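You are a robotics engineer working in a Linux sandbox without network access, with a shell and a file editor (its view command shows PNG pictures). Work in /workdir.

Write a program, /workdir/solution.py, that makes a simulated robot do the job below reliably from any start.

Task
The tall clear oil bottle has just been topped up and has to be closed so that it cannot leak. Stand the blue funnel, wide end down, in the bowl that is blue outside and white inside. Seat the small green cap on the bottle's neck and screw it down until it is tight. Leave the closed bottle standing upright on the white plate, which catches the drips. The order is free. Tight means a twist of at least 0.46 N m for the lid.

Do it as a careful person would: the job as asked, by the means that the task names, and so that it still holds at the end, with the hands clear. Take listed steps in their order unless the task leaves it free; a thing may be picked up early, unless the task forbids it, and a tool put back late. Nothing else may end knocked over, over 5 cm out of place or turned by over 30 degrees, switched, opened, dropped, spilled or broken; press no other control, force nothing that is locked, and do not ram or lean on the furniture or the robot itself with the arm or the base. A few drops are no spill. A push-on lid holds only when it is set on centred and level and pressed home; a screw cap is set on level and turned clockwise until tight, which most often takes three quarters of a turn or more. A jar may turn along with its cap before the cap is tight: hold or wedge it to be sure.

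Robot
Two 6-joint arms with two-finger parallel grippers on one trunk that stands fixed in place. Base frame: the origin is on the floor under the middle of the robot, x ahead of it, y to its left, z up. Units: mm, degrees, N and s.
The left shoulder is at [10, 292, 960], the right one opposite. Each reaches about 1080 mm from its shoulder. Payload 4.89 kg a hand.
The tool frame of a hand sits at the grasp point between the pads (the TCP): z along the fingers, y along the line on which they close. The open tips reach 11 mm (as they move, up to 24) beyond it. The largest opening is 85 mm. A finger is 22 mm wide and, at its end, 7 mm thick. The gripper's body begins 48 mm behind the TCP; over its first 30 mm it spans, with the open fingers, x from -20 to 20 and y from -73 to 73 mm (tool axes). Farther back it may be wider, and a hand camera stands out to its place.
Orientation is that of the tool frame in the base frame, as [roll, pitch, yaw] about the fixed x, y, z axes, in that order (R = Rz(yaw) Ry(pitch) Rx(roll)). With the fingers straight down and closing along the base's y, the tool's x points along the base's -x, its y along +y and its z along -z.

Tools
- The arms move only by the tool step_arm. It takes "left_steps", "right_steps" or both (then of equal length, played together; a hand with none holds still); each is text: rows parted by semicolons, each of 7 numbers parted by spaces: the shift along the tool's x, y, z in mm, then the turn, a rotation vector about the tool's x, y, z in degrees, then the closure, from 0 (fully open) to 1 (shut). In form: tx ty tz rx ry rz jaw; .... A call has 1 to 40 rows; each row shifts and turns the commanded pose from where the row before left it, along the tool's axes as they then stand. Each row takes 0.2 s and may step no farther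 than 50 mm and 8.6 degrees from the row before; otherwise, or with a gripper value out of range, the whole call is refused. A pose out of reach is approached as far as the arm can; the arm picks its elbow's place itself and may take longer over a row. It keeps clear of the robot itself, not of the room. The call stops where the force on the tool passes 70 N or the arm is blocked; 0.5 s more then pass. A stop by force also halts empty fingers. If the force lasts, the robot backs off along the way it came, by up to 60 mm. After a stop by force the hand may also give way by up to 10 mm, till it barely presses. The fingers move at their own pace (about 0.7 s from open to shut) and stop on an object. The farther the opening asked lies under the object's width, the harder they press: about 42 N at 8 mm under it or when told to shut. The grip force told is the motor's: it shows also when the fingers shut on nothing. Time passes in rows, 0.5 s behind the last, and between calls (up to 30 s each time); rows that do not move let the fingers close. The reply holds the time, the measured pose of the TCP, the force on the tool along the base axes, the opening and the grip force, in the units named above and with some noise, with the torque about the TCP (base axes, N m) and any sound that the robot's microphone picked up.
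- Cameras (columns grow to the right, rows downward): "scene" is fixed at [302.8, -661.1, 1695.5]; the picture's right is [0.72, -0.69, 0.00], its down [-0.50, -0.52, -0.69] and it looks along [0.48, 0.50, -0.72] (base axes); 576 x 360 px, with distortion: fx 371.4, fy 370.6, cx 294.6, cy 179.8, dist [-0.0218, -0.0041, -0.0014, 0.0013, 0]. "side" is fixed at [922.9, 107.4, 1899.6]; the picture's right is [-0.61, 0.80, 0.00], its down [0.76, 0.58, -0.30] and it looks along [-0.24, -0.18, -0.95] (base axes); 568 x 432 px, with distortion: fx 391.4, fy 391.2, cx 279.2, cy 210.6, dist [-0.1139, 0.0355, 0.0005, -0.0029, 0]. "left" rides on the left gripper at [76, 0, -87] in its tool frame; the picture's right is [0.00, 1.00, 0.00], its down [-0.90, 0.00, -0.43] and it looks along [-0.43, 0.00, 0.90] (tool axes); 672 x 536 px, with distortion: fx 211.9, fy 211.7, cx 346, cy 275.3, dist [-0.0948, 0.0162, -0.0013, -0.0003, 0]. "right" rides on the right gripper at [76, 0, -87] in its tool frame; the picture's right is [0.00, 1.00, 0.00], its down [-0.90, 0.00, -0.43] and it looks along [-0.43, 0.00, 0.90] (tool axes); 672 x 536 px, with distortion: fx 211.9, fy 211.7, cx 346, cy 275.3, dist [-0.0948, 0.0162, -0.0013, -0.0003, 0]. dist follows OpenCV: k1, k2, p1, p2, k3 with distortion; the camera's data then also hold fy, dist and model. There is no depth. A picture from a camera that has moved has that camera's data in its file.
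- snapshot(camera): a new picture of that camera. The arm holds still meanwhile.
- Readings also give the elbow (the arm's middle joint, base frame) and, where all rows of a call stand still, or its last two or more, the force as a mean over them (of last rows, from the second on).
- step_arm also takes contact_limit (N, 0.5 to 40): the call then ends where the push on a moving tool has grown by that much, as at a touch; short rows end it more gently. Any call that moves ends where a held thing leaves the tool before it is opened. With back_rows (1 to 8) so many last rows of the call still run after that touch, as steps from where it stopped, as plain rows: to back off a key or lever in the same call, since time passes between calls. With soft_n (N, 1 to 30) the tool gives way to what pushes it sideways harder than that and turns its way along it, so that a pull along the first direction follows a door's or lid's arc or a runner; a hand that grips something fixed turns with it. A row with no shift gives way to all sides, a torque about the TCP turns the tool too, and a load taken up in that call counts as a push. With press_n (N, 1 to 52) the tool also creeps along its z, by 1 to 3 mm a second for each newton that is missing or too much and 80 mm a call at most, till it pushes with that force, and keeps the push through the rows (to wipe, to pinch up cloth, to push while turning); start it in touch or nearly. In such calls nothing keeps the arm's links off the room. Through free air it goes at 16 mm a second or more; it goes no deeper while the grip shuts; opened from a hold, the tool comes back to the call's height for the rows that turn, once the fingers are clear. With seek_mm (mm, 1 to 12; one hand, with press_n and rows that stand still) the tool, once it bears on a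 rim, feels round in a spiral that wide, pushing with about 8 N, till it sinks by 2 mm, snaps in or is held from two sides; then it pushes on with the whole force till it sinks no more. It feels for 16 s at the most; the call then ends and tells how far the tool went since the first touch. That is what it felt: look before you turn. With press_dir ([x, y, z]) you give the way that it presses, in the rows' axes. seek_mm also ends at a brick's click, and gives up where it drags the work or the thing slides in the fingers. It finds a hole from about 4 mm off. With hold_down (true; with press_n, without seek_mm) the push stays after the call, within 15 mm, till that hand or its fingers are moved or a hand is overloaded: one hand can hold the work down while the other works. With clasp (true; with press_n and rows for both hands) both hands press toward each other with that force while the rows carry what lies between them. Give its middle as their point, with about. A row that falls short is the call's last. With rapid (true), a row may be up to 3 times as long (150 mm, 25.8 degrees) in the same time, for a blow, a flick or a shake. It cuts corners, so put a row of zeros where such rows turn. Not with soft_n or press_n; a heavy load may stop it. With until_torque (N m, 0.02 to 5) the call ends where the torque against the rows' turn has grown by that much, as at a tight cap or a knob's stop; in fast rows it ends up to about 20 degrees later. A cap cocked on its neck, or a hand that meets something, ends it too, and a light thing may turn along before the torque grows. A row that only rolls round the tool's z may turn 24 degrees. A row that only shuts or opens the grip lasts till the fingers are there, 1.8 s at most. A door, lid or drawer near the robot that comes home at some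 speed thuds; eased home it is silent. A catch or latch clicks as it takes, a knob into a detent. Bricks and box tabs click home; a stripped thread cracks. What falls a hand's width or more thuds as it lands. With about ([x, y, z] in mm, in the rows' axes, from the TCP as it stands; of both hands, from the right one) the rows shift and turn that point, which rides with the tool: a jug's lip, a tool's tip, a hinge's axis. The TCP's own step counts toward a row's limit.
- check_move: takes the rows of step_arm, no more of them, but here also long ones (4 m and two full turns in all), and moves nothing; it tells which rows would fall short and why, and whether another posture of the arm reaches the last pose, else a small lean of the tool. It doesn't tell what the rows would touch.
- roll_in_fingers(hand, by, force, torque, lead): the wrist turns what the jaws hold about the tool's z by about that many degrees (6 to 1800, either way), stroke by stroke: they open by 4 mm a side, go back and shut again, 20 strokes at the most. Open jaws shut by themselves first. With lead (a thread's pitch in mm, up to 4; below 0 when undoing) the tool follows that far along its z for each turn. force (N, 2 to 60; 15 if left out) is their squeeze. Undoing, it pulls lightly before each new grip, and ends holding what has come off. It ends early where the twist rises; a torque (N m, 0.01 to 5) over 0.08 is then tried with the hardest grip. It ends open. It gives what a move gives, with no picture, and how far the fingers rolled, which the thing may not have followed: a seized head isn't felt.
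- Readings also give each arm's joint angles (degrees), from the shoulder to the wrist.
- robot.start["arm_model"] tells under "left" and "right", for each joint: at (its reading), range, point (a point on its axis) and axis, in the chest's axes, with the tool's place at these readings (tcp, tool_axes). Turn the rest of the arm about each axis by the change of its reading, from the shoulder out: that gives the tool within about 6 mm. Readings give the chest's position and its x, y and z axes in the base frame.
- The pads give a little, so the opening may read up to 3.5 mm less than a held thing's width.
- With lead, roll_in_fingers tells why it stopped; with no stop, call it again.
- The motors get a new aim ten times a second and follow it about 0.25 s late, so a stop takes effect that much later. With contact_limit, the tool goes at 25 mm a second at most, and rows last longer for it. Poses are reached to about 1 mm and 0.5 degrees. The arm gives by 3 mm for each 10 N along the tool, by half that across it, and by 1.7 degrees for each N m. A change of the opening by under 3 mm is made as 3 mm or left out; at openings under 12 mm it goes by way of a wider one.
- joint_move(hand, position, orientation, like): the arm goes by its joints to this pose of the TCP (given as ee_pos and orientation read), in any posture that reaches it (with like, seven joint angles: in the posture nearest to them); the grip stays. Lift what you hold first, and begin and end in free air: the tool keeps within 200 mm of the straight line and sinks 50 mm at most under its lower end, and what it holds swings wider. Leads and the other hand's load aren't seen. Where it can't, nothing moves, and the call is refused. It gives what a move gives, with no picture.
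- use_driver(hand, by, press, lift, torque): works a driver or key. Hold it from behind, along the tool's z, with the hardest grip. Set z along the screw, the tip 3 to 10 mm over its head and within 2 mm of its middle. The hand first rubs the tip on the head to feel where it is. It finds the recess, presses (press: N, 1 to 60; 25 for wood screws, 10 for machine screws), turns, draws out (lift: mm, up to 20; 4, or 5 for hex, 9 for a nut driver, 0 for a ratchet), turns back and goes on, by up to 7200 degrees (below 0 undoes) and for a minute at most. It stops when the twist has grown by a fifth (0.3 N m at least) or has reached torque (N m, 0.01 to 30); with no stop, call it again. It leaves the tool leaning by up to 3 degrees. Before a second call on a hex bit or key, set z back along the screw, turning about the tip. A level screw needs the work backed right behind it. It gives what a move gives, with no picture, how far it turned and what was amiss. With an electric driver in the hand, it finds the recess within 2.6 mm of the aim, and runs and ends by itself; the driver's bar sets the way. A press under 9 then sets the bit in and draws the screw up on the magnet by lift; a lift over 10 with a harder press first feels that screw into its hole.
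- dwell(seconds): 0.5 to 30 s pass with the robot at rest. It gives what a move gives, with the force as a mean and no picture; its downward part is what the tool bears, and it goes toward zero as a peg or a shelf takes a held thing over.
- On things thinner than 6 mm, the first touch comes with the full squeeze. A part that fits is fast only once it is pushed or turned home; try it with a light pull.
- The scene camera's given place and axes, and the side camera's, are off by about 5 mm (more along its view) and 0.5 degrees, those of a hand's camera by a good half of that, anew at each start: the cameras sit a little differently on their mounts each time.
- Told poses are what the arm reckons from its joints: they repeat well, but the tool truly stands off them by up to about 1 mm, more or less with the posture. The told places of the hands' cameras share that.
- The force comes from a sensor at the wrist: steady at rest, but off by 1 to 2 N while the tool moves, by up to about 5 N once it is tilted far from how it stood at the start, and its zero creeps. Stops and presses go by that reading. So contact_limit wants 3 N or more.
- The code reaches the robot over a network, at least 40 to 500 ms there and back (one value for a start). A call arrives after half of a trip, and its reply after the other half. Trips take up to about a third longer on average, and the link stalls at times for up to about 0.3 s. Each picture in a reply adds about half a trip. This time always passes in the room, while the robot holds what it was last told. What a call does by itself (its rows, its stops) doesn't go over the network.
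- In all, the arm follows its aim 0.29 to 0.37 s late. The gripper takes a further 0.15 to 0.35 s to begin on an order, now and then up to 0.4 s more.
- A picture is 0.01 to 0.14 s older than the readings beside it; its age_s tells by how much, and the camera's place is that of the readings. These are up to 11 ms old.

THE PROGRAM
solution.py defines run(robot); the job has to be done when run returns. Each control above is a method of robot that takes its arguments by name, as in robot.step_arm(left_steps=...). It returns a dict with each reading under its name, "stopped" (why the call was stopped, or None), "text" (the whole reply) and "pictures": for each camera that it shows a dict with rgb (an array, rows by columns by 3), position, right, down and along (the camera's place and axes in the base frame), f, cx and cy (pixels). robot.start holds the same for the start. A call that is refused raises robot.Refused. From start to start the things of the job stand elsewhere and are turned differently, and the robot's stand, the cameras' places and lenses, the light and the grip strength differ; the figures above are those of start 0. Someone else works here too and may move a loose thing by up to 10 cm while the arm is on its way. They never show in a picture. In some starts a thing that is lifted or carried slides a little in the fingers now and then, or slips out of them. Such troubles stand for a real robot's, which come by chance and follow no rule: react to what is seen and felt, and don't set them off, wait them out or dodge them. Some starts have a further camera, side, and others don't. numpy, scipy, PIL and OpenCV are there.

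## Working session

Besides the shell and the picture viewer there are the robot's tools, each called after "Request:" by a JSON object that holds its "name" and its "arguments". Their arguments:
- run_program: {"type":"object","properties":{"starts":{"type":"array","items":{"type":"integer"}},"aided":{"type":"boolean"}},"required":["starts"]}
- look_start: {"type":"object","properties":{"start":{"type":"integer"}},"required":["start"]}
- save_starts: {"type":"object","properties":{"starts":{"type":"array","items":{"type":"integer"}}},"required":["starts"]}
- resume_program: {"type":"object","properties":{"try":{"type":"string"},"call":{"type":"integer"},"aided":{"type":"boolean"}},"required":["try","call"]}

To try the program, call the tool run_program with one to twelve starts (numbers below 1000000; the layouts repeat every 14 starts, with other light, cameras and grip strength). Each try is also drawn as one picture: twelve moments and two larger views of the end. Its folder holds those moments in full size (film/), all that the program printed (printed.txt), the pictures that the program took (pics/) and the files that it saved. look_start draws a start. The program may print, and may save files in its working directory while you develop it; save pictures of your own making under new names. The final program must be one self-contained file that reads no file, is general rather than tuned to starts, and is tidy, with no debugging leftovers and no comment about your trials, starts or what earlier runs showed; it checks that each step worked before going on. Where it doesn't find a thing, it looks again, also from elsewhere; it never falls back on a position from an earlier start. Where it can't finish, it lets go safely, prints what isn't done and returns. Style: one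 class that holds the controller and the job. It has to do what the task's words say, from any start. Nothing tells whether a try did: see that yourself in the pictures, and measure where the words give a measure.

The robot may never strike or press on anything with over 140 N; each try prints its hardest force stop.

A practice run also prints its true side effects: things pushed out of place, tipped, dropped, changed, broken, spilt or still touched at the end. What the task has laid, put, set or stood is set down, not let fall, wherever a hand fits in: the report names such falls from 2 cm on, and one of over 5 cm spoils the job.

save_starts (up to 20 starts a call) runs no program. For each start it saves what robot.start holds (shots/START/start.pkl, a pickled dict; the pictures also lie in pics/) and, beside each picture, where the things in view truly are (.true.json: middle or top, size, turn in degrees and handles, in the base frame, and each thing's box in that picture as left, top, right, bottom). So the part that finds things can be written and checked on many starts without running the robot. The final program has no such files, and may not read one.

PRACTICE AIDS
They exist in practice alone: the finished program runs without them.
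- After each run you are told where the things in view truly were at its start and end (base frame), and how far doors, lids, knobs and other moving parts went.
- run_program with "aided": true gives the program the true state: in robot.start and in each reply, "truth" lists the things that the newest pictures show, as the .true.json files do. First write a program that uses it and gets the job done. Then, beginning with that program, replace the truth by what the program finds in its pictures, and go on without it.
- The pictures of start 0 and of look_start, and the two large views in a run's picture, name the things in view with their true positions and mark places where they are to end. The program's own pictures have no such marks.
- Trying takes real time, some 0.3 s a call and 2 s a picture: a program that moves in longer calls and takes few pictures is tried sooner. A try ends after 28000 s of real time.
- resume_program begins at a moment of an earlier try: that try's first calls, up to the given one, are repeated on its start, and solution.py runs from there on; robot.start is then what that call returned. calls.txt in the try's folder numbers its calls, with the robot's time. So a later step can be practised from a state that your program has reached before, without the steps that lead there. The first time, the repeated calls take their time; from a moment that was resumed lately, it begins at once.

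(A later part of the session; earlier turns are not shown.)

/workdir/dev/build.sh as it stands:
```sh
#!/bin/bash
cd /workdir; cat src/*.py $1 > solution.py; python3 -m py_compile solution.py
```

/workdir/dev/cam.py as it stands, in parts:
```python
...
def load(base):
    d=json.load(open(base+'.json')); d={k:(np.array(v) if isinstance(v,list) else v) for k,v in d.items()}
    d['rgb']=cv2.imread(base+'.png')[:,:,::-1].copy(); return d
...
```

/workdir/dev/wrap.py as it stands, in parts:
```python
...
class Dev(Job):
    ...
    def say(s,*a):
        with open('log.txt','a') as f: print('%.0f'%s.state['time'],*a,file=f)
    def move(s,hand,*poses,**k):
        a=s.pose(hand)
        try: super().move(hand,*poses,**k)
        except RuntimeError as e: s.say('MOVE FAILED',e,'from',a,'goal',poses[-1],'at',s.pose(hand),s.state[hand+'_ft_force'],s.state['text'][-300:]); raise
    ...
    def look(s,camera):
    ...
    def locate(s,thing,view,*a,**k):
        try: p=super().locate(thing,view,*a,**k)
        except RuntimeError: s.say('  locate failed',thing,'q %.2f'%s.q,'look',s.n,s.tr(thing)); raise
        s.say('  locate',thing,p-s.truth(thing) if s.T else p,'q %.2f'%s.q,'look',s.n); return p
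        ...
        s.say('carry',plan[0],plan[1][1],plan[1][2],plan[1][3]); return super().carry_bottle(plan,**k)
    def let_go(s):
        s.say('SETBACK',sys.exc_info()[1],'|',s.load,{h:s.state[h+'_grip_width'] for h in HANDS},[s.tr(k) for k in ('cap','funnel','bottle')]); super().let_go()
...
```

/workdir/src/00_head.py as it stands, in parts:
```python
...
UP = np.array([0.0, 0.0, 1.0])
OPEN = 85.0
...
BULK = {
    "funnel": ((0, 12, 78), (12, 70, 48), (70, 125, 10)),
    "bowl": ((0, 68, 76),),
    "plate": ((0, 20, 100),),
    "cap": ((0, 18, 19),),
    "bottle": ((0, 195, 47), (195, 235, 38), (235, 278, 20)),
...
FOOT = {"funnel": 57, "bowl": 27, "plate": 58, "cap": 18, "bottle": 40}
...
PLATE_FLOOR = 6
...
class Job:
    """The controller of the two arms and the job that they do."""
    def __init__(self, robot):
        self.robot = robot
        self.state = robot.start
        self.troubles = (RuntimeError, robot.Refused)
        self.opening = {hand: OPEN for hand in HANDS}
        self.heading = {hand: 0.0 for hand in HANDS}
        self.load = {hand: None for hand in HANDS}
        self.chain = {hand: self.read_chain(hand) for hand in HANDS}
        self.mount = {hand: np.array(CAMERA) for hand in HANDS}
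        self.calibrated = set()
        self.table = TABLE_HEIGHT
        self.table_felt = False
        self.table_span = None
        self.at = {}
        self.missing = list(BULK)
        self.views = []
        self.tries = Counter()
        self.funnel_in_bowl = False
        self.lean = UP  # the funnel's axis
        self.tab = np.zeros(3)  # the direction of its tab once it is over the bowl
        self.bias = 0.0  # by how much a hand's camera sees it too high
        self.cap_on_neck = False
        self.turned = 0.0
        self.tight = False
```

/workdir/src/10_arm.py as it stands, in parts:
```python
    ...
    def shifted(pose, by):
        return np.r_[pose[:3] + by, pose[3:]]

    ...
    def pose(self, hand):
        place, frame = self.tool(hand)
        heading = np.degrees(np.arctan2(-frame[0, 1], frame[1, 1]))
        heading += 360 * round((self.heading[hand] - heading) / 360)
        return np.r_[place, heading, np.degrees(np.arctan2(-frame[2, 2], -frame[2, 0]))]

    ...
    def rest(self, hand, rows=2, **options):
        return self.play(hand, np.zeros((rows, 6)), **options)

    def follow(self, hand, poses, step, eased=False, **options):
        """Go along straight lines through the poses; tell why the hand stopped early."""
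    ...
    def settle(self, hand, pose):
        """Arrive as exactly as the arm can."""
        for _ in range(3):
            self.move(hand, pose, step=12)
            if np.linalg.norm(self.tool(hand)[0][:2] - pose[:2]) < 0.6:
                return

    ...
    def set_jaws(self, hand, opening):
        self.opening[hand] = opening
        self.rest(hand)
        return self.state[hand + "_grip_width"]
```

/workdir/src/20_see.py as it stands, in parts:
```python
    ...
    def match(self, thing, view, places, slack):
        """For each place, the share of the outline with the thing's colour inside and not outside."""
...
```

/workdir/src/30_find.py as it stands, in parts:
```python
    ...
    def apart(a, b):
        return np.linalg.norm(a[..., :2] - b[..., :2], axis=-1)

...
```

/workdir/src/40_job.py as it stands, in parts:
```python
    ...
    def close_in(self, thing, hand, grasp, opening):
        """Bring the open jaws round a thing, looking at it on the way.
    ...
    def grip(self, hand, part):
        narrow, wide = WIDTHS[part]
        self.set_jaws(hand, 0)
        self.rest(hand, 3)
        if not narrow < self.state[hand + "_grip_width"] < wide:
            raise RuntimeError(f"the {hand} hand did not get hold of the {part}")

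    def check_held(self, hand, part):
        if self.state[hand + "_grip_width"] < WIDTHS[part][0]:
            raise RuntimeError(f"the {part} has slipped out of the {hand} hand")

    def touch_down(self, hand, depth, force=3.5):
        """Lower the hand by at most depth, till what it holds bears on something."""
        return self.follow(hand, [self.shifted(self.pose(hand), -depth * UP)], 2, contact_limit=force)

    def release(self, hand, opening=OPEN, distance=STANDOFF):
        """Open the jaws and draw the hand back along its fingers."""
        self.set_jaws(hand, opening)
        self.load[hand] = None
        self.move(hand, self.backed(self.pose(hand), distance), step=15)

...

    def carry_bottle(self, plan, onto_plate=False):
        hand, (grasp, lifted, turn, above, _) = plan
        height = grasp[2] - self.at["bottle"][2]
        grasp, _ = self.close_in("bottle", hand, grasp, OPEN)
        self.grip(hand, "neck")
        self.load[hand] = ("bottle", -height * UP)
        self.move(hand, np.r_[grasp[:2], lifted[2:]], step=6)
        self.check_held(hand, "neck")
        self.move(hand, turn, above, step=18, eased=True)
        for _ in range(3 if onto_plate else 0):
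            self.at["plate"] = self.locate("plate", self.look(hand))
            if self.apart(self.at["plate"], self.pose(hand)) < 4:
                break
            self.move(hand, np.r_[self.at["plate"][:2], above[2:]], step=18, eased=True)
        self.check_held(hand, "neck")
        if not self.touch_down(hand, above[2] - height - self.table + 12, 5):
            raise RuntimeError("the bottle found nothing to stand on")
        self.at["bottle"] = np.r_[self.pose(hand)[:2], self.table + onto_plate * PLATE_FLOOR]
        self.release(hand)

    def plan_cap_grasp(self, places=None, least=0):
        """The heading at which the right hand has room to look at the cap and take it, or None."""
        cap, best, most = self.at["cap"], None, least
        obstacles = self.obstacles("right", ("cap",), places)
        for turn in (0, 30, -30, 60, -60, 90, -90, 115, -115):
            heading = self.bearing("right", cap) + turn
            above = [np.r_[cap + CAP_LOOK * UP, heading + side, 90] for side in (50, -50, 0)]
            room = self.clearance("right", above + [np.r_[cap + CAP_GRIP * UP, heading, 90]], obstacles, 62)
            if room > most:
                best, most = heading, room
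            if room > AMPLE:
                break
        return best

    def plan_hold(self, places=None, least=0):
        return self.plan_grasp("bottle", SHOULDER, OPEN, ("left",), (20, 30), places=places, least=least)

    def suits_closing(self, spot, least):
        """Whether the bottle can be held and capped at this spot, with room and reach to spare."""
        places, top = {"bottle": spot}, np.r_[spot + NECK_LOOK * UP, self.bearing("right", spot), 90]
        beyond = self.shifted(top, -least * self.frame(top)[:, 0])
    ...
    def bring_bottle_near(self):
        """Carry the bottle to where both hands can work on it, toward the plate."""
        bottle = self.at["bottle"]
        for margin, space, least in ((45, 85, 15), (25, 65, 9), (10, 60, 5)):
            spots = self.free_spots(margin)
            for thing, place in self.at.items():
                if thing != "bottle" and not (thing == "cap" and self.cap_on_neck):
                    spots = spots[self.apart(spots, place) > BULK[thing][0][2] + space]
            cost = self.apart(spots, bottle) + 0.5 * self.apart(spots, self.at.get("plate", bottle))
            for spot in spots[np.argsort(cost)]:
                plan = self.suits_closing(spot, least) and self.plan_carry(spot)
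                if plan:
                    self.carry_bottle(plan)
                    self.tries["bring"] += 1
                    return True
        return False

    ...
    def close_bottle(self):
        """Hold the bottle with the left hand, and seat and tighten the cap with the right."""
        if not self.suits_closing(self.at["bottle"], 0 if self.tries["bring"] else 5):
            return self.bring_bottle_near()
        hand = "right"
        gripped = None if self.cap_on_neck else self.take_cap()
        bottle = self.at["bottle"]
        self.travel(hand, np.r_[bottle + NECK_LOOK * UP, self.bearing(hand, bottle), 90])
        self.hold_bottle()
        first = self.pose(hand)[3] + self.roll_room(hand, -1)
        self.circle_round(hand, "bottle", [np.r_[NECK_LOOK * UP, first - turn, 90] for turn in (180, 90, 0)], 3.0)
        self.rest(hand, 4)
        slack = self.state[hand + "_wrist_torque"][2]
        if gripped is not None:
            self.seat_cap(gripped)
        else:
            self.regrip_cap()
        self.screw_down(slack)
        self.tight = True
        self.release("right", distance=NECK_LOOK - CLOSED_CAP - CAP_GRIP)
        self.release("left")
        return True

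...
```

```bash
cd /workdir; cat > dev/test_lift.py <<'EOF'


def run(robot):
    np.set_printoptions(precision=1, suppress=True, linewidth=200)
    j=Job(robot); j.opening['right']=0; h='right'; j.heading[h]=20
    def show(tag):
        r=robot.snapshot(camera='right')
        t=[t for t in r['truth'] if 'bottle' in t['name']][0]
        print(tag, j.state['time'], j.pose(h), j.state[h+'_ft_force'], j.state[h+'_grip_width'], t['centre'], t['tilt'], t['foot_top_z'])
    j.rest(h,3); show('gripped')
    p=j.pose(h); up=14
    j.move(h, j.shifted(p,up*UP), step=6); show('lift')
    for k in range(5):
        j.rest(h,2); show('rest')
        if j.state[h+'_ft_force'][2]>-5:
            up+=8; j.move(h, j.shifted(j.pose(h),8*UP), step=6); show('raised'); continue
        s=j.follow(h, [j.shifted(p,up*UP+np.array([-120,-220,0]))], 5, contact_limit=4); show('go'); print(s)
        if not s: break
    j.touch_down(h,40,5); show('down')
EOF
dev/build.sh dev/test_lift.py; python3 - <<'EOF'
import glob,re
for f in sorted(glob.glob('/workdir/runs/0[12]*/log.txt')):
    L=open(f).read().split('\n')
    g=None
    for l in L:
        m=re.match(r'\d+ grip (\w+) neck ([\d.]+) ([\d.]+) \[(.*)\]',l)
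        if m: g=(m.group(1),float(m.group(2)),float(m.group(3)),[float(x) for x in m.group(4).split()])
        m=re.match(r'\d+ touch (\w+) \[(.*?)\]',l)
        if m and g:
            z=float(m.group(2).split()[2]); d=z-g[3][2]-(6 if g[1]>34 else 0)
            print(f.split('/')[-2],g[:3],g[3][4],'%.1f'%d, '<<<' if abs(d)>2.5 else ''); g=None
EOF
```

```text
017_start55 ('right', 36.0, 39.7) 85.0 0.2 
017_start56 ('left', 31.5, 44.3) 54.7 13.2 <<<
017_start56 ('right', 36.1, 43.1) 85.3 0.4 
017_start57 ('left', 32.8, 38.0) 54.8 1.3 
017_start57 ('right', 32.4, 37.6) 54.7 0.4 
017_start57 ('right', 32.8, 37.9) 54.9 7.0 <<<
017_start57 ('right', 32.4, 38.0) 54.9 0.3 
017_start57 ('right', 32.4, 37.7) 54.7 0.7 
017_start57 ('right', 32.4, 37.7) 54.9 7.8 <<<
017_start57 ('right', 32.4, 37.7) 54.6 13.0 <<<
017_start57 ('right', 32.4, 37.9) 54.6 0.4 
017_start57 ('right', 32.4, 37.6) 55.0 12.6 <<<
017_start57 ('right', 32.4, 38.1) 54.6 0.4 
017_start57 ('right', 32.4, 37.6) 54.7 0.3 
017_start57 ('right', 32.4, 37.9) 54.7 6.9 <<<
017_start57 ('right', 32.4, 38.3) 54.8 1.2 
017_start57 ('right', 32.8, 38.2) 54.9 1.5 
017_start58 ('left', 32.1, 30.8) 54.8 0.5 
017_start58 ('right', 35.9, 30.6) 84.6 0.7 
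017_start59 ('left', 32.4, 33.6) 54.7 0.6 
017_start59 ('right', 36.1, 33.4) 85.4 0.5 
017_start60 ('right', 31.6, 41.9) 54.5 16.0 <<<
017_start60 ('right', 31.6, 41.7) 54.8 0.2 
017_start60 ('right', 35.6, 42.4) 84.8 0.8 
017_start61 ('right', 31.9, 33.8) 54.8 0.1 
017_start61 ('right', 35.9, 33.8) 85.2 0.0 
017_start62 ('right', 32.6, 44.5) 54.9 13.7 <<<
017_start62 ('right', 32.6, 44.8) 55.1 3.0 <<<
017_start62 ('right', 35.9, 45.1) 85.1 0.1 
017_start63 ('right', 33.7, 30.0) 55.0 0.9 
017_start63 ('right', 36.0, 29.7) 85.4 0.4 
017_start64 ('right', 32.5, 38.8) 55.0 0.4 
017_start64 ('right', 36.0, 38.8) 84.9 0.3 
017_start65 ('right', 36.4, 29.7) 85.2 0.5 
017_start66 ('left', 31.9, 35.1) 54.9 14.7 <<<
017_start66 ('right', 31.5, 34.5) 55.3 0.6 
017_start66 ('right', 35.5, 35.1) 84.6 0.3 
026_start57 ('left', 32.8, 37.9) 55.2 2.1 
026_start57 ('right', 35.6, 37.8) 85.0 0.4 
026_start59 ('left', 32.4, 33.9) 54.7 0.1 
026_start59 ('right', 36.1, 33.3) 84.9 0.3 
026_start67 ('left', 32.8, 30.4) 54.9 0.2 
026_start67 ('right', 36.0, 29.8) 84.8 0.6 
026_start68 ('right', 32.3, 27.5) 54.7 14.4 <<<
026_start68 ('right', 32.3, 28.2) 55.1 16.7 <<<
026_start68 ('right', 32.3, 28.1) 54.9 0.0 
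026_start68 ('right', 35.6, 27.4) 85.1 0.3 
026_start69 ('right', 36.0, 29.2) 85.0 0.3 
026_start70 ('left', 32.4, 32.2) 54.8 0.5 
026_start70 ('right', 35.9, 32.7) 85.1 0.5 
026_start71 ('left', 32.5, 35.6) 54.6 1.4 
026_start71 ('right', 35.9, 35.7) 85.0 0.3 
026_start72 ('left', 31.9, 27.2) 54.8 7.2 <<<
026_start72 ('right', 35.6, 26.5) 85.1 0.4 
026_start73 ('left', 32.7, 43.7) 54.5 1.1 
026_start73 ('right', 36.0, 43.1) 84.9 0.6 
026_start74 ('right', 32.5, 28.5) 55.1 1.4 
026_start74 ('right', 36.0, 28.7) 84.9 0.5 
026_start75 ('right', 32.4, 35.2) 55.2 0.3 
026_start75 ('right', 35.6, 34.7) 85.0 -0.2 
026_start76 ('right', 32.5, 35.0) 54.9 0.4 
026_start76 ('right', 36.5, 34.6) 85.0 0.4 
```

Request:
{"name": "resume_program", "arguments": {"try": "026_start68", "call": 64, "aided": true}}

```text
start 68: the program ran to its end; ended at 152 s after 15 calls; force stops 0; side effects: oil bottle is still touched; picture: runs/028_start68/film.png
truly, at the start (base frame, mm): funnel middle [775.0, 76.0, 802.0], turned 43.0 degrees; glaze bowl top [872.0, 363.0, 748.0], turned 163.0 degrees; sunflower oil bottle middle [962.0, -38.0, 876.0], turned -47.0 degrees; plate top [899.0, -481.0, 746.0], turned -9.0 degrees
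truly, at the end (base frame, mm): funnel middle [869.0, 361.0, 859.0], turned 65.0 degrees; glaze bowl top [870.0, 361.0, 748.0], turned 165.0 degrees; sunflower oil bottle middle [844.0, -260.0, 877.0], turned -49.0 degrees; plate top [899.0, -481.0, 746.0], turned -9.0 degrees; lid middle [780.0, -150.0, 749.0], turned -90.0 degrees; side plate middle [899.0, -481.0, 750.0], turned -9.0 degrees
gripped 129.8 [ 963.6  -39.3 1002.9   22.6   54.7] [-0.7, 0.4, 0.6] 32.3 [962.0, -38.0, 877.0] 0 [740.0, 1013.0]
lift 131.8 [ 964.1  -39.  1017.5   22.7   55. ] [-0.7, -0.1, -0.1] 30.4 [961.0, -35.0, 877.0] 1 [740.0, 1015.0]
rest 133.4 [ 964.   -39.1 1017.5   22.6   54.9] [-0.6, -0.1, 0.6] 30.4 [961.0, -35.0, 877.0] 1 [740.0, 1015.0]
raised 134.9 [ 964.2  -39.7 1021.8   22.7   55.1] [-0.3, -0.5, -8.1] 30.4 [963.0, -40.0, 881.0] 1 [744.0, 1018.0]
rest 136.5 [ 964.3  -39.3 1022.6   22.6   55. ] [-0.7, -0.6, -8.0] 30.4 [963.0, -40.0, 881.0] 1 [744.0, 1019.0]
go 148.8 [ 844.2 -259.9 1026.3   22.6   54.6] [-0.3, 0.2, -7.0] 29.9 [844.0, -260.0, 885.0] 1 [748.0, 1022.0]
None
down 151.3 [ 843.7 -260.2 1018.    22.6   54.6] [0.8, -0.5, -4.9] 29.9 [844.0, -260.0, 877.0] 1 [740.0, 1014.0]
```

```bash
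cd /workdir; cat > dev/test_lift.py <<'EOF'


def run(robot):
    np.set_printoptions(precision=1, suppress=True, linewidth=200)
    j=Job(robot); j.opening['right']=0; h='right'; j.heading[h]=20
    def show(tag):
        r=robot.snapshot(camera='right')
        t=[t for t in r['truth'] if 'bottle' in t['name']][0]
        print(tag, j.state['time'], j.pose(h), j.state[h+'_ft_force'], j.state[h+'_grip_width'], t['centre'], t['tilt'], t['foot_top_z'])
    j.rest(h,3); show('gripped')
    p=j.pose(h); up=14
    for k in range(4):
        j.move(h, j.shifted(p,up*UP), step=6); j.rest(h,2); show('lift')
        if j.state[h+'_ft_force'][2]<-5: break
        j.set_jaws(h,50); j.settle(h,p); j.grip(h,'neck'); show('regrip')
    s=j.follow(h, [j.shifted(p,np.array([-120,-220,-14]))], 5, contact_limit=4); show('go'); print(s)
    j.rest(h,2); show('rest')
EOF
dev/build.sh dev/test_lift.py
```

```text
(no output)
```

Request:
{"name": "resume_program", "arguments": {"try": "026_start68", "call": 64, "aided": true}}

```text
start 68: the program ran to its end; ended at 148 s after 18 calls; force stops 0; side effects: oil bottle is still touched; picture: runs/029_start68/film.png
truly, at the start (base frame, mm): funnel middle [775.0, 76.0, 802.0], turned 43.0 degrees; glaze bowl top [872.0, 363.0, 748.0], turned 163.0 degrees; sunflower oil bottle middle [962.0, -38.0, 876.0], turned -47.0 degrees; plate top [899.0, -481.0, 746.0], turned -9.0 degrees
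truly, at the end (base frame, mm): funnel middle [869.0, 361.0, 859.0], turned 65.0 degrees; glaze bowl top [870.0, 361.0, 748.0], turned 165.0 degrees; sunflower oil bottle middle [958.0, -46.0, 883.0], turned -46.0 degrees; plate top [899.0, -481.0, 746.0], turned -9.0 degrees; lid middle [780.0, -150.0, 749.0], turned -90.0 degrees; small piece of dough middle [1181.0, -50.0, 749.0]; small ridged block middle [1214.0, -124.0, 746.0], turned -115.0 degrees; salt bag middle [1137.0, 195.0, 756.0], turned -62.0 degrees; batch of dough middle [1327.0, -37.0, 767.0]; red plastic tray middle [1323.0, -39.0, 759.0], turned -91.0 degrees; steel tray middle [1226.0, -294.0, 761.0], turned -91.0 degrees
gripped 129.8 [ 963.6  -39.3 1002.9   22.6   54.7] [-0.6, 0.2, 0.7] 32.3 [962.0, -38.0, 877.0] 0 [740.0, 1013.0]
lift 133.1 [ 964.   -39.1 1017.5   22.6   54.9] [-0.6, 0.1, 0.5] 30.4 [961.0, -35.0, 877.0] 1 [740.0, 1015.0]
regrip 141.6 [ 963.2  -38.7 1003.7   22.6   54.6] [-1.4, 0.7, 2.7] 32.3 [962.0, -36.0, 877.0] 1 [740.0, 1014.0]
lift 144.6 [ 964.1  -39.5 1015.9   22.6   54.8] [-0.2, -0.4, -7.1] 32.3 [962.0, -36.0, 889.0] 1 [752.0, 1026.0]
go 146.3 [ 961.1  -45.1 1016.1   22.6   54.6] [0.1, -0.7, -7.0] 30.4 [958.0, -46.0, 884.0] 1 [746.0, 1021.0]
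stopped in row 3 (right hand): the force on the tool changed by as much as was asked; the commanded pose now lies on the row's line, as far along as the tool got
rest 148.0 [ 961.1  -44.8 1015.6   22.6   54.6] [-0.6, -0.9, -7.1] 30.4 [958.0, -46.0, 883.0] 1 [746.0, 1021.0]
```

```bash
cd /workdir; python3 - <<'EOF'
p='src/40_job.py'; s=open(p).read()
a=s.index("    def carry_bottle(self"); b=s.index("    def plan_cap_grasp(")
s=s[:a]+'''    def carry_bottle(self, plan, onto_plate=False):
        """Carry the bottle as planned and set it down; tell whether it got all the way."""
        hand, (grasp, lifted, turn, above, _) = plan
        height = grasp[2] - self.at["bottle"][2]
        grasp, _ = self.close_in("bottle", hand, grasp, OPEN)
        unladen = self.weigh(hand)
        self.grip(hand, "neck")
        self.load[hand] = ("bottle", -height * UP)
        self.move(hand, np.r_[grasp[:2], lifted[2:]], step=6)
        arrived = self.haul(hand, turn, unladen) and self.haul(hand, above, unladen)
        for _ in range(3 if arrived and onto_plate else 0):
            self.at["plate"] = self.locate("plate", self.look(hand))
            if self.apart(self.at["plate"], self.pose(hand)) < 4:
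                break
            arrived = self.haul(hand, np.r_[self.at["plate"][:2], above[2:]], unladen)
        self.check_held(hand, "neck")
        if not self.touch_down(hand, self.pose(hand)[2] - height - self.table + 12, 5):
            raise RuntimeError("the bottle found nothing to stand on")
        self.at["bottle"] = np.r_[self.pose(hand)[:2], self.table + (arrived and onto_plate) * PLATE_FLOOR]
        self.release(hand)
        return arrived

    def weigh(self, hand):
        self.rest(hand)
        return -self.state[hand + "_ft_force"][2]

    def haul(self, hand, goal, unladen):
        """Take the hanging bottle to a pose, halting at each jolt so that its foot is never dragged.

        False if it has slid in the fingers till it stands on the bare table.
        """
        for _ in range(10):
            hanging = self.weigh(hand) - unladen > 4
            self.check_held(hand, "neck")
            here = self.pose(hand)
            if not hanging:
                if all(self.apart(here, place) > BULK[thing][0][2] + FOOT["bottle"] for thing, place in self.at.items()
                       if self.apart(place, self.at["bottle"]) > 20):
                    return False
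                self.move(hand, self.shifted(here, 10 * UP), step=6)
            elif not self.follow(hand, [np.r_[goal[:2], max(goal[2], here[2] - 1), goal[3:]]], 5, contact_limit=4):
                return True
        raise RuntimeError("the bottle does not hang free")

'''+s[b:]
s=s.replace('''                    self.carry_bottle(plan)
                    self.tries["bring"] += 1
''','''                    self.brought_near = self.carry_bottle(plan)
''')
s=s.replace('0 if self.tries["bring"] else 5','0 if self.brought_near else 5')
open(p,'w').write(s)
p='src/00_head.py'; s=open(p).read()
s=s.replace("        self.cap_on_neck = False\n","        self.brought_near = False\n        self.cap_on_neck = False\n")
open(p,'w').write(s)
p='dev/wrap.py'; s=open(p).read()
s=s.replace("    def let_go(s):","""    def haul(s,hand,goal,u):
        r=super().haul(hand,goal,u); s.say('haul',r,s.pose(hand),'unladen',u,s.state[hand+'_ft_force']); return r
    def weigh(s,hand):
        w=super().weigh(hand); s.say('  weigh',w,s.pose(hand),s.state[hand+'_grip_width']); return w
    def let_go(s):""")
open(p,'w').write(s)
EOF
dev/build.sh dev/wrap.py
```

```text
(no output)
```

Request:
{"name": "run_program", "arguments": {"starts": [68,56,60,62,66,72,77,78,79,80,81,82], "aided": true}}

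```text
start 68: the program ran to its end; ended at 337 s after 164 calls; force stops 0; side effects: none; picture: runs/030_start68/film.png
truly, at the start (base frame, mm): funnel middle [775.0, 76.0, 802.0], turned 43.0 degrees; glaze bowl top [872.0, 363.0, 748.0], turned 163.0 degrees; sunflower oil bottle middle [962.0, -38.0, 876.0], turned -47.0 degrees; plate top [899.0, -481.0, 746.0], turned -9.0 degrees
truly, at the end (base frame, mm): funnel middle [869.0, 362.0, 860.0], turned 69.0 degrees; glaze bowl top [870.0, 362.0, 748.0], turned 164.0 degrees; sunflower oil bottle middle [901.0, -481.0, 883.0], turned -74.0 degrees; plate top [899.0, -481.0, 746.0], turned -9.0 degrees
The cap is tight at 0.66 N m, after 261 degrees.
The job is done.
cpu 24

start 56: the program ran to its end; ended at 369 s after 168 calls; force stops 0; side effects: none; picture: runs/030_start56/film.png
truly, at the start (base frame, mm): funnel middle [743.0, -54.0, 802.0], turned -180.0 degrees; glaze bowl top [869.0, 254.0, 748.0], turned -9.0 degrees; sunflower oil bottle middle [890.0, 46.0, 876.0], turned -94.0 degrees; plate top [758.0, -462.0, 746.0], turned 70.0 degrees
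truly, at the end (base frame, mm): funnel middle [868.0, 255.0, 861.0], turned -157.0 degrees; glaze bowl top [869.0, 255.0, 748.0], turned -7.0 degrees; sunflower oil bottle middle [756.0, -463.0, 883.0], turned -149.0 degrees; plate top [758.0, -462.0, 746.0], turned 70.0 degrees; lid middle [756.0, -463.0, 1014.0], turned 74.0 degrees
The cap is tight at 0.71 N m, after 274 degrees.
The job is done.
cpu 23

start 60: the program ran to its end; ended at 334 s after 172 calls; force stops 0; side effects: none; picture: runs/030_start60/film.png
truly, at the start (base frame, mm): funnel middle [889.0, 150.0, 802.0], turned -20.0 degrees; glaze bowl top [690.0, 261.0, 748.0], turned -121.0 degrees; sunflower oil bottle middle [640.0, -75.0, 876.0], turned -68.0 degrees; plate top [828.0, -480.0, 746.0], turned -125.0 degrees; cereal bowl middle [690.0, 261.0, 774.0], turned -121.0 degrees
truly, at the end (base frame, mm): funnel middle [690.0, 260.0, 861.0], turned -11.0 degrees; glaze bowl top [690.0, 261.0, 748.0], turned -120.0 degrees; sunflower oil bottle middle [822.0, -480.0, 883.0], turned -99.0 degrees; plate top [828.0, -480.0, 746.0], turned -125.0 degrees; lid middle [822.0, -480.0, 1014.0], turned -134.0 degrees
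Setback: the funnel has moved.
The cap is tight at 0.71 N m, after 262 degrees.
The job is done.
cpu 27

start 62: the program ran to its end; ended at 326 s after 161 calls; force stops 0; side effects: none; picture: runs/030_start62/film.png
truly, at the start (base frame, mm): funnel middle [725.0, 197.0, 802.0], turned 159.0 degrees; glaze bowl top [799.0, 424.0, 748.0], turned 124.0 degrees; sunflower oil bottle middle [943.0, -47.0, 876.0], turned -80.0 degrees; plate top [859.0, -355.0, 746.0], turned -150.0 degrees
truly, at the end (base frame, mm): funnel middle [801.0, 423.0, 860.0], turned 179.0 degrees; sunflower oil bottle middle [861.0, -357.0, 883.0], turned -93.0 degrees; plate top [859.0, -355.0, 746.0], turned -150.0 degrees; lid middle [861.0, -357.0, 1014.0], turned 91.0 degrees
The cap is tight at 0.70 N m, after 262 degrees.
The job is done.
cpu 24

start 66: the program ran to its end; ended at 389 s after 179 calls; force stops 0; side effects: none; picture: runs/030_start66/film.png
truly, at the start (base frame, mm): funnel middle [740.0, 95.0, 802.0], turned -127.0 degrees; glaze bowl top [808.0, 336.0, 748.0], turned -55.0 degrees; sunflower oil bottle middle [980.0, 108.0, 876.0], turned -43.0 degrees; plate top [845.0, -532.0, 746.0], turned -138.0 degrees
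truly, at the end (base frame, mm): funnel middle [808.0, 338.0, 861.0], turned -109.0 degrees; glaze bowl top [809.0, 337.0, 748.0], turned -55.0 degrees; sunflower oil bottle middle [845.0, -530.0, 883.0], turned -95.0 degrees; plate top [845.0, -532.0, 746.0], turned -138.0 degrees; lid middle [845.0, -530.0, 1014.0], turned 45.0 degrees
The cap is tight at 0.68 N m, after 263 degrees.
The job is done.
cpu 30

start 72: the program ran to its end; ended at 325 s after 169 calls; force stops 0; side effects: none; picture: runs/030_start72/film.png
truly, at the start (base frame, mm): funnel middle [620.0, -63.0, 802.0], turned 102.0 degrees; glaze bowl top [608.0, 287.0, 748.0], turned 175.0 degrees; sunflower oil bottle middle [872.0, 70.0, 876.0], turned 32.0 degrees; plate top [766.0, -416.0, 746.0], turned -21.0 degrees
truly, at the end (base frame, mm): funnel middle [610.0, 287.0, 861.0], turned 123.0 degrees; glaze bowl top [609.0, 287.0, 748.0], turned 172.0 degrees; sunflower oil bottle middle [762.0, -418.0, 883.0], turned -6.0 degrees; plate top [766.0, -416.0, 746.0], turned -21.0 degrees; lid middle [762.0, -418.0, 1014.0], turned 150.0 degrees
Setback: the funnel has moved.
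The cap is tight at 0.66 N m, after 267 degrees.
The job is done.
cpu 23

start 77: the program ran to its end; ended at 345 s after 163 calls; force stops 0; side effects: none; picture: runs/030_start77/film.png
truly, at the start (base frame, mm): funnel middle [768.0, 224.0, 802.0], turned -12.0 degrees; glaze bowl top [727.0, 451.0, 748.0], turned 75.0 degrees; sunflower oil bottle middle [906.0, -106.0, 876.0], turned 170.0 degrees; plate top [859.0, -340.0, 746.0], turned -17.0 degrees
truly, at the end (base frame, mm): funnel middle [725.0, 451.0, 861.0], turned 6.0 degrees; glaze bowl top [725.0, 450.0, 748.0], turned 72.0 degrees; sunflower oil bottle middle [863.0, -339.0, 883.0], turned 154.0 degrees; plate top [859.0, -340.0, 746.0], turned -17.0 degrees; lid middle [863.0, -339.0, 1014.0], turned 58.0 degrees
The cap is tight at 0.67 N m, after 263 degrees.
The job is done.
cpu 23

start 78: the program ran to its end; ended at 382 s after 168 calls; force stops 0; side effects: none; picture: runs/030_start78/film.png
truly, at the start (base frame, mm): funnel middle [647.0, 241.0, 802.0], turned -86.0 degrees; glaze bowl top [751.0, 453.0, 748.0], turned -107.0 degrees; sunflower oil bottle middle [945.0, -39.0, 876.0], turned -66.0 degrees; plate top [844.0, -489.0, 746.0], turned 88.0 degrees
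truly, at the end (base frame, mm): funnel middle [749.0, 454.0, 859.0], turned -66.0 degrees; glaze bowl top [750.0, 454.0, 748.0], turned -106.0 degrees; sunflower oil bottle middle [846.0, -494.0, 883.0], turned -93.0 degrees; plate top [844.0, -489.0, 746.0], turned 88.0 degrees; lid middle [846.0, -494.0, 1014.0], turned 140.0 degrees
Setback: the funnel has moved.
The cap is tight at 0.66 N m, after 262 degrees.
The job is done.
cpu 26

start 79: the program ran to its end; ended at 268 s after 143 calls; force stops 0; side effects: none; picture: runs/030_start79/film.png
truly, at the start (base frame, mm): funnel middle [641.0, 1.0, 802.0], turned -140.0 degrees; glaze bowl top [710.0, 314.0, 748.0], turned 143.0 degrees; sunflower oil bottle middle [842.0, -247.0, 876.0], turned -98.0 degrees; plate top [691.0, -528.0, 746.0], turned -170.0 degrees
truly, at the end (base frame, mm): funnel middle [710.0, 316.0, 860.0], turned -114.0 degrees; glaze bowl top [712.0, 315.0, 748.0], turned 142.0 degrees; sunflower oil bottle middle [691.0, -527.0, 883.0], turned -127.0 degrees; plate top [691.0, -528.0, 746.0], turned -170.0 degrees; lid middle [691.0, -527.0, 1014.0], turned 126.0 degrees
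The cap is tight at 0.70 N m, after 272 degrees.
The job is done.
cpu 21

start 80: the program ran to its end; ended at 353 s after 166 calls; force stops 0; side effects: none; picture: runs/030_start80/film.png
truly, at the start (base frame, mm): funnel middle [740.0, 95.0, 802.0], turned -127.0 degrees; glaze bowl top [808.0, 336.0, 748.0], turned -55.0 degrees; sunflower oil bottle middle [980.0, 108.0, 876.0], turned -43.0 degrees; plate top [845.0, -532.0, 746.0], turned -138.0 degrees
truly, at the end (base frame, mm): funnel middle [807.0, 339.0, 860.0], turned -109.0 degrees; glaze bowl top [808.0, 338.0, 748.0], turned -55.0 degrees; sunflower oil bottle middle [844.0, -531.0, 883.0], turned -92.0 degrees; plate top [845.0, -532.0, 746.0], turned -138.0 degrees; lid middle [844.0, -531.0, 1014.0], turned 137.0 degrees
The cap is tight at 0.66 N m, after 272 degrees.
The job is done.
cpu 24

start 81: the program ran to its end; ended at 340 s after 175 calls; force stops 0; side effects: none; picture: runs/030_start81/film.png
truly, at the start (base frame, mm): funnel middle [686.0, 58.0, 802.0], turned 122.0 degrees; glaze bowl top [688.0, 398.0, 748.0], turned 29.0 degrees; sunflower oil bottle middle [832.0, 72.0, 876.0], turned 76.0 degrees; plate top [738.0, -491.0, 746.0], turned 125.0 degrees
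truly, at the end (base frame, mm): funnel middle [689.0, 398.0, 861.0], turned 157.0 degrees; glaze bowl top [689.0, 397.0, 748.0], turned 30.0 degrees; sunflower oil bottle middle [734.0, -493.0, 883.0], turned 26.0 degrees; plate top [738.0, -491.0, 746.0], turned 125.0 degrees; lid middle [734.0, -493.0, 1014.0], turned 136.0 degrees
Setback: the funnel has moved.
The cap is tight at 0.69 N m, after 275 degrees.
The job is done.
cpu 23

start 82: the program ran to its end; ended at 305 s after 160 calls; force stops 0; side effects: none; picture: runs/030_start82/film.png
truly, at the start (base frame, mm): funnel middle [775.0, 76.0, 802.0], turned 43.0 degrees; glaze bowl top [872.0, 363.0, 748.0], turned 163.0 degrees; sunflower oil bottle middle [962.0, -38.0, 876.0], turned -47.0 degrees; plate top [899.0, -481.0, 746.0], turned -9.0 degrees
truly, at the end (base frame, mm): funnel middle [868.0, 362.0, 859.0], turned 66.0 degrees; glaze bowl top [869.0, 361.0, 748.0], turned 166.0 degrees; sunflower oil bottle middle [895.0, -481.0, 883.0], turned -73.0 degrees; plate top [899.0, -481.0, 746.0], turned -9.0 degrees
The cap is tight at 0.68 N m, after 262 degrees.
The job is done.
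cpu 24
```

```bash
cd /workdir; for d in runs/030_*; do echo == $d; grep -E "weigh|haul|carry|neck [0-9]|SETBACK|MOVE|!!" $d/log.txt | cut -c1-130 | grep -v "^[0-9]*   weigh [678]" ; done 2>&1 | head -230
```

```text
== runs/030_start56
128 carry left [ 893.    46.5 1016.3  -24.2   55. ] [ 839.9  -13.4 1016.3  -29.1   55. ] [ 786.8  -73.2 1016.3  -34.2   55. ]
140   weigh -2.0 [ 891.8   45.4 1001.8  -23.9   54.7] 84.7
144 grip left neck 32.3 44.3 [ 891.9   45.3 1002.2  -24.1   54.9]
151 haul True [ 839.9  -13.3 1016.4  -29.1   55. ] unladen -2.0 [-0.3, -1.0, -6.4]
156 haul True [ 786.4  -73.2 1016.   -34.2   54.8] unladen -2.0 [-0.5, -0.3, -6.7]
248 !! right ['the right tool went since the first touch: [-2.5, 0.4, -11.5]', 'stopped in row 8 (right hand): it sank and bears a
314 carry right [ 789.   -68.5 1039.3   25.7   85. ] [ 773.6 -265.3 1039.3   12.2   85. ] [ 758.2 -462.1 1039.3   -3.4   85. ]
324   weigh -0.6 [ 786.5  -68.4 1007.3   26.    85. ] 85.1
329 grip right neck 35.7 43.2 [ 786.4  -68.1 1007.4   26.    84.9]
341 haul True [ 773.4 -265.5 1039.9   12.2   85. ] unladen -0.6 [-0.4, -0.3, -7.7]
352 haul True [ 758.2 -462.3 1038.6   -3.3   85.3] unladen -0.6 [0.0, 0.6, -7.8]
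== runs/030_start60
67 SETBACK the funnel has moved | {'left': None, 'right': None} {'left': 55.1, 'right': 85.3} ['cap:[ 730. -100.  740.] yaw -90.0 
124 carry right [ 637.   -76.  1015.5   30.8   55. ] [ 612.2 -153.3 1015.5   25.8   55. ] [ 762.2 -213.3 1015.5   16.4   55. ]
137   weigh -1.3 [ 641.4  -74.3 1001.4   30.8   54.8] 85.3
140 grip right neck 32.1 41.7 [ 641.4  -74.2 1001.5   30.9   54.8]
147 haul True [ 611.6 -153.8 1016.1   25.8   54.9] unladen -1.3 [-1.3, 0.8, -6.5]
156 haul True [ 762.3 -213.9 1014.5   16.6   55.5] unladen -1.3 [-1.1, 0.7, -6.7]
287 carry right [ 754.1 -215.3 1038.5   16.4   85. ] [ 787.5 -347.4 1038.5    5.7   85. ] [ 821.  -479.6 1038.5   -4.5   85. ]
297   weigh -0.4 [ 755.5 -212.8 1005.9   16.8   84.7] 85.3
300 grip right neck 35.9 41.5 [ 755.5 -212.7 1006.    16.8   84.7]
310 haul True [ 787.7 -347.9 1039.3    5.9   85.3] unladen -0.4 [-0.6, 0.5, -7.7]
318 haul True [ 820.5 -480.1 1039.    -4.7   84.7] unladen -0.4 [-0.6, 0.7, -8.1]
== runs/030_start62
116 carry right [ 940.   -49.5 1016.4   22.8   55. ] [ 848.4  -39.6 1016.4   25.8   55. ] [ 756.8  -29.7 1016.4   29.3   55. ]
129   weigh 0.4 [ 943.6  -48.3 1001.6   22.9   55.3] 85.1
132 grip right neck 32.9 44.3 [ 943.9  -48.6 1003.1   23.    55.2]
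140 haul True [ 847.9  -40.3 1016.1   26.    55.2] unladen 0.4 [0.6, 0.3, -8.6]
147 haul True [ 757.3  -30.2 1015.1   29.    54.8] unladen 0.4 [0.0, -0.6, -7.7]
276 carry right [ 762.   -28.3 1039.4   29.2   85. ] [ 810.4 -192.4 1039.4   16.9   85. ] [ 858.8 -356.5 1039.4    4.6   85. ]
285   weigh -0.6 [ 758.1  -27.4 1007.2   29.3   84.6] 84.7
289 grip right neck 35.9 44.7 [ 758.3  -27.7 1007.3   29.3   84.6]
300 haul True [ 809.9 -192.7 1039.5   16.9   85.3] unladen -0.6 [-0.5, 0.2, -8.1]
309 haul True [ 858.7 -357.1 1039.9    4.6   84.7] unladen -0.6 [-0.6, 0.5, -7.9]
== runs/030_start66
121 carry left [ 982.   108.  1016.   -18.7   55. ] [ 867.6   43.7 1016.   -25.    55. ] [ 753.2  -20.5 1016.   -32.4   55. ]
136   weigh 1.3 [ 980.3  107.5 1001.4  -18.7   55.1] 85.1
140 grip left neck 32.9 35.1 [ 980.2  107.4 1001.5  -18.7   55. ]
142   weigh -1.4 [ 981.   106.4 1018.   -18.2   54.9] 30.8
142 haul False [ 981.   106.4 1018.   -18.2   54.9] unladen 1.3 [-0.7, -2.0, 1.4]
158 carry left [ 979.5  103.2 1016.   -19.    55. ] [ 866.4   41.5 1016.   -25.1   55. ] [ 753.2  -20.3 1016.   -32.4   55. ]
172   weigh 1.3 [ 978.8  103.1 1001.6  -19.3   54.8] 85.1
176 grip left neck 32.5 35.0 [ 978.8  102.8 1002.   -19.3   54.9]
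178   weigh 9.2 [ 978.2  102.9 1014.6  -18.8   55.3] 32.5
184 haul True [ 866.2   41.7 1015.5  -25.4   54.9] unladen 1.3 [-0.6, -1.0, -8.5]
192 haul True [ 753.3  -20.4 1016.3  -32.3   54.9] unladen 1.3 [0.3, -0.7, -9.7]
326 carry right [ 750.6  -23.5 1039.    29.9   85. ] [ 799.3 -277.4 1039.    10.9   85. ] [ 847.9 -531.4 1039.    -8.    85. ]
338   weigh -0.2 [ 750.   -23.2 1007.7   29.7   84.6] 84.7
342 grip right neck 35.9 35.0 [ 750.   -23.4 1007.8   29.7   84.6]
357 haul True [ 799.1 -277.8 1038.1   10.8   84.7] unladen -0.2 [-0.5, 0.5, -8.4]
371 haul True [ 848.4 -531.3 1039.2   -7.8   85. ] unladen -0.2 [-0.3, 0.5, -8.3]
== runs/030_start68
118 carry right [ 968.5  -40.5 1016.9   22.7   55. ] [ 905.9 -149.8 1016.9   17.7   55. ] [ 843.2 -259.2 1016.9   11.6   55. ]
132   weigh -0.9 [ 961.1  -39.2 1003.1   22.8   54.8] 84.7
135 grip right neck 33.2 27.8 [ 961.5  -39.6 1002.7   22.8   55. ]
144 haul True [ 905.7 -149.7 1017.3   17.7   55.2] unladen -0.9 [-0.3, 0.4, -6.8]
151 haul True [ 843.4 -259.1 1017.5   11.4   55. ] unladen -0.9 [-0.5, -0.6, -7.4]
284 carry right [ 847.  -261.9 1039.9   11.4   85. ] [ 869.9 -370.5 1039.9    3.5   85. ] [ 892.8 -479.1 1039.9   -4.1   85. ]
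295   weigh 0.1 [ 845.3 -261.  1007.3   11.5   84.9] 85.1
299 grip right neck 36.1 27.2 [ 845.2 -261.5 1007.4   11.5   84.9]
309 haul True [ 869.1 -370.3 1040.8    3.8   84.9] unladen 0.1 [0.5, 0.5, -7.3]
317 haul True [ 892.7 -479.6 1039.8   -4.3   84.9] unladen 0.1 [-0.5, -0.1, -7.5]
320 haul True [ 899.  -481.5 1039.9   -4.3   84.9] unladen 0.1 [0.3, 0.1, -8.0]
== runs/030_start72
67 SETBACK the funnel has moved | {'left': None, 'right': None} {'left': 55.2, 'right': 85.1} ['cap:[ 680. -200.  740.] yaw -90.0 
125 carry left [ 876.5   82.  1016.6  -22.5   55. ] [ 827.9   13.2 1016.6  -27.9   55. ] [ 779.3  -55.7 1016.6  -33.5   55. ]
135   weigh 1.3 [ 873.8   69.9 1002.5  -22.3   54.8] 85.1
139 grip left neck 31.9 26.9 [ 873.6   69.6 1002.6  -22.5   54.8]
141   weigh 9.6 [ 873.6   68.9 1016.6  -22.6   55. ] 31.9
145 haul True [ 828.4   13.4 1016.5  -27.8   55.2] unladen 1.3 [-0.7, -1.3, -9.1]
146   weigh 9.0 [ 828.4   13.4 1016.3  -27.8   55.2] 31.9
150 haul True [ 778.7  -55.5 1016.3  -33.4   55. ] unladen 1.3 [-0.8, -1.3, -9.1]
274 carry right [ 774.8  -53.5 1039.6   27.1   85. ] [ 769.1 -235.9 1039.6   14.6   85. ] [ 763.4 -418.4 1039.6    0.1   85. ]
284   weigh -0.0 [ 779.   -52.8 1007.8   27.3   85.3] 84.7
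288 grip right neck 36.1 26.6 [ 779.   -52.8 1007.9   27.2   85.2]
299 haul True [ 768.  -236.4 1039.6   14.4   84.4] unladen -0.0 [-0.4, -0.3, -7.9]
309 haul True [ 763.9 -418.  1039.3    0.3   85.2] unladen -0.0 [-0.5, 0.0, -7.8]
== runs/030_start77
117 carry right [ 909.  -105.5 1016.3   20.3   55. ] [ 848.6    8.7 1016.3   28.5   55. ] [ 728.6    8.7 1016.3   32.7   55. ]
128   weigh -0.4 [ 905.3 -105.6 1002.3   20.2   55.1] 85.2
132 grip right neck 32.8 40.6 [ 905.9 -106.1 1002.3   20.5   55.1]
141 haul True [ 849.1    9.  1015.5   28.4   55. ] unladen -0.4 [1.7, 0.5, -8.4]
148 haul True [ 728.3    9.8 1016.3   32.5   55. ] unladen -0.4 [2.2, 0.9, -7.6]
286 carry right [ 732.3   10.  1039.3   32.6   85. ] [ 797.5 -166.3 1039.3   19.    85. ] [ 862.8 -342.6 1039.3    5.5   85. ]
297   weigh 0.3 [ 727.8    9.9 1006.8   32.6   85.3] 85.2
301 grip right neck 36.0 40.6 [ 727.7   10.  1006.9   32.6   85.3]
313 haul True [ 798.1 -165.9 1038.9   19.1   85.2] unladen 0.3 [-0.4, 0.3, -7.7]
323 haul True [ 862.4 -343.7 1038.9    5.3   84.8] unladen 0.3 [-0.5, 0.2, -8.2]
326 haul True [ 859.9 -340.6 1039.4    5.3   84.7] unladen 0.3 [-0.1, -0.3, -9.0]
== runs/030_start78
83 SETBACK the funnel has moved | {'left': None, 'right': None} {'left': 55.1, 'right': 85.3} ['cap:[ 730. -150.  740.] yaw -90.0 
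148 carry right [ 943.   -41.5 1016.3   23.2   55. ] [ 895.2 -139.2 1016.3   18.6   55. ] [ 847.5 -236.8 1016.3   13.1   55. ]
163   weigh -0.4 [ 946.7  -38.4 1002.2   23.1   54.9] 85.3
167 grip right neck 32.4 28.4 [ 946.8  -38.4 1002.2   23.    54.9]
176 haul True [ 895.4 -139.2 1017.4   18.8   55.2] unladen -0.4 [-0.2, 0.5, -7.5]
183 haul True [ 847.9 -236.5 1015.7   13.2   54.8] unladen -0.4 [-0.4, 0.3, -6.8]
328 carry right [ 845.7 -239.  1039.3   13.    85. ] [ 845.1 -365.5 1039.3    4.    85. ] [ 844.4 -492.  1039.3   -5.2   85. ]
340   weigh -0.7 [ 844.1 -239.8 1007.3   12.9   85. ] 85.3
344 grip right neck 36.0 28.4 [ 844.  -239.6 1007.4   12.9   85. ]
354 haul True [ 845.7 -365.7 1040.     4.4   84.9] unladen -0.7 [-0.1, 0.0, -7.8]
362 haul True [ 843.6 -492.1 1038.7   -5.4   84.9] unladen -0.7 [0.0, 0.6, -7.4]
== runs/030_start79
222 carry right [ 842.2 -245.4 1038.9   12.6   85. ] [ 766.5 -385.8 1038.9    2.8   85. ] [ 690.9 -526.2 1038.9   -9.6   85. ]
231   weigh 0.8 [ 840.3 -244.9 1006.9   12.6   85. ] 85.3
235 grip right neck 35.9 29.4 [ 840.3 -245.  1006.9   12.6   85. ]
245 haul True [ 766.7 -385.6 1038.9    2.9   84.8] unladen 0.8 [0.1, 1.0, -8.7]
253 haul True [ 689.7 -526.3 1038.9   -9.7   84.8] unladen 0.8 [-0.5, 0.3, -8.5]
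== runs/030_start80
116 carry left [ 979.5  107.5 1016.4  -18.8   55. ] [ 870.6   45.5 1016.4  -24.8   55. ] [ 761.8  -16.5 1016.4  -31.9   55. ]
131   weigh -0.1 [ 981.8  109.2 1003.   -18.7   54.8] 85.2
134 grip left neck 31.6 32.9 [ 982.6  108.8 1003.1  -18.8   55. ]
146 haul True [ 870.6   45.  1016.4  -25.    54.8] unladen -0.1 [-0.7, -1.8, -7.9]
153 haul True [ 761.8  -17.3 1017.1  -31.6   55. ] unladen -0.1 [-0.6, -2.0, -7.5]
291 carry right [ 757.8  -15.2 1039.4   30.1   85. ] [ 799.8 -273.7 1039.4   11.2   85. ] [ 841.8 -532.2 1039.4   -8.2   85. ]
301   weigh 0.2 [ 759.2  -15.5 1007.7   30.3   84.8] 85.2
305 grip right neck 36.0 33.4 [ 759.2  -15.5 1007.3   30.1   84.8]
320 haul True [ 798.9 -273.7 1038.9   11.    85.3] unladen 0.2 [-0.7, 0.6, -8.1]
334 haul True [ 840.7 -531.5 1041.    -8.1   84.6] unladen 0.2 [-0.8, 0.7, -7.8]
== runs/030_start81
70 SETBACK the funnel has moved | {'left': None, 'right': None} {'left': 55.2, 'right': 85.2} ['cap:[ 730. -200.  740.] yaw -90.0 
130 carry left [ 830.    70.  1016.2  -24.4   55. ] [ 797.5   24.4 1016.2  -28.2   55. ] [ 765.   -21.2 1016.2  -32.    55. ]
139   weigh 0.3 [ 832.5   70.5 1001.3  -24.5   55.2] 84.8
143 grip left neck 34.0 28.1 [ 832.4   70.5 1001.3  -24.5   55.2]
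151 haul True [ 798.    24.3 1016.1  -28.    55. ] unladen 0.3 [0.2, -0.1, -7.9]
155 haul True [ 765.1  -21.1 1015.6  -31.8   55.3] unladen 0.3 [-0.6, -0.5, -7.9]
284 carry right [ 759.7  -25.8 1039.2   29.4   85. ] [ 747.5 -258.6 1039.2   13.2   85. ] [ 735.2 -491.3 1039.2   -6.    85. ]
293   weigh -0.0 [ 761.7  -26.3 1007.7   29.2   84.7] 85.2
297 grip right neck 36.4 27.7 [ 761.7  -26.1 1007.7   29.6   84.7]
311 haul True [ 745.7 -258.2 1039.1   12.8   85. ] unladen -0.0 [0.4, -0.3, -8.1]
324 haul True [ 735.  -491.7 1040.    -5.8   85. ] unladen -0.0 [1.0, -1.2, -8.1]
== runs/030_start82
110 carry right [ 963.5  -39.5 1016.    22.8   55. ] [ 908.9 -151.  1016.    17.6   55. ] [ 854.2 -262.4 1016.    11.2   55. ]
123   weigh -0.5 [ 965.1  -36.2 1002.2   23.2   54.9] 84.8
126 grip right neck 31.5 30.8 [ 965.3  -36.5 1002.2   23.2   54.9]
134 haul True [ 909.  -151.3 1016.2   17.6   55.1] unladen -0.5 [-1.3, -0.6, -7.5]
141 haul True [ 855.1 -262.5 1015.3   11.1   54.9] unladen -0.5 [-1.1, -0.7, -7.6]
259 carry right [ 853.4 -260.3 1039.    11.4   85. ] [ 873.3 -371.9 1039.     3.4   85. ] [ 893.2 -483.6 1039.    -4.4   85. ]
268   weigh -0.8 [ 856.  -259.3 1007.3   11.3   84.8] 85.3
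271 grip right neck 35.7 31.1 [ 856.1 -259.6 1007.4   11.4   84.8]
280 haul True [ 873.3 -372.6 1039.2    3.5   85.1] unladen -0.8 [-0.3, 0.2, -7.6]
286 haul True [ 892.5 -484.  1038.1   -4.4   84.7] unladen -0.8 [-0.7, 0.4, -7.8]
288 haul True [ 897.  -481.5 1039.1   -4.4   85.1] unladen -0.8 [-1.0, -0.3, -7.8]
```

```bash
cd /workdir; dev/build.sh; awk 'length>120{print FILENAME": "FNR": "length}' src/*.py; for c in $(grep -oE "^[A-Z_0-9]+ =" solution.py | cut -d' ' -f1); do echo -n "$c:$(grep -cw $c solution.py) "; done; echo; for m in $(grep -oE "def [a-z_]+" solution.py | cut -d' ' -f2); do n=$(grep -cw $m solution.py); [ $n -lt 2 ] && echo unused $m; done; python3 -m pyflakes solution.py 2>&1 | head; cat -A solution.py | awk 'BEGIN{b=0} /^\$$/{b++; next} {if(b>1) print NR": "b" blanks before "$0; b=0}'
```

```text
src/20_see.py: 129: 122
src/20_see.py: 189: 122
HANDS:15 UP:44 OPEN:10 CAMERA:2 TABLE_HEIGHT:2 FARTHEST:2 LOOKOUTS:4 LOOKS:5 SURE:2 BULK:8 FOOT:3 SPOUT:6 SHOULDER:2 RING:3 NECK:2 MOUTH:4 CLOSED_CAP:5 FUNNEL_SEAT:4 FUNNEL_LIFT:4 PLATE_FLOOR:4 RING_RADIUS:2 TAB_RADIUS:3 TAB_SHIFT:2 STANDOFF:7 AMPLE:3 TIPS_AT_40:2 CAP_GRIP:7 CAP_LOOK:3 NECK_LOOK:7 WIDTHS:3 TWIST_PER_DEGREE:2 TIGHT:2 TIGHTEN_TO:3 
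unused __init__
python3.13: No module named pyflakes
75: 2 blanks before class Job:$
1134: 2 blanks before def run(robot):$
```

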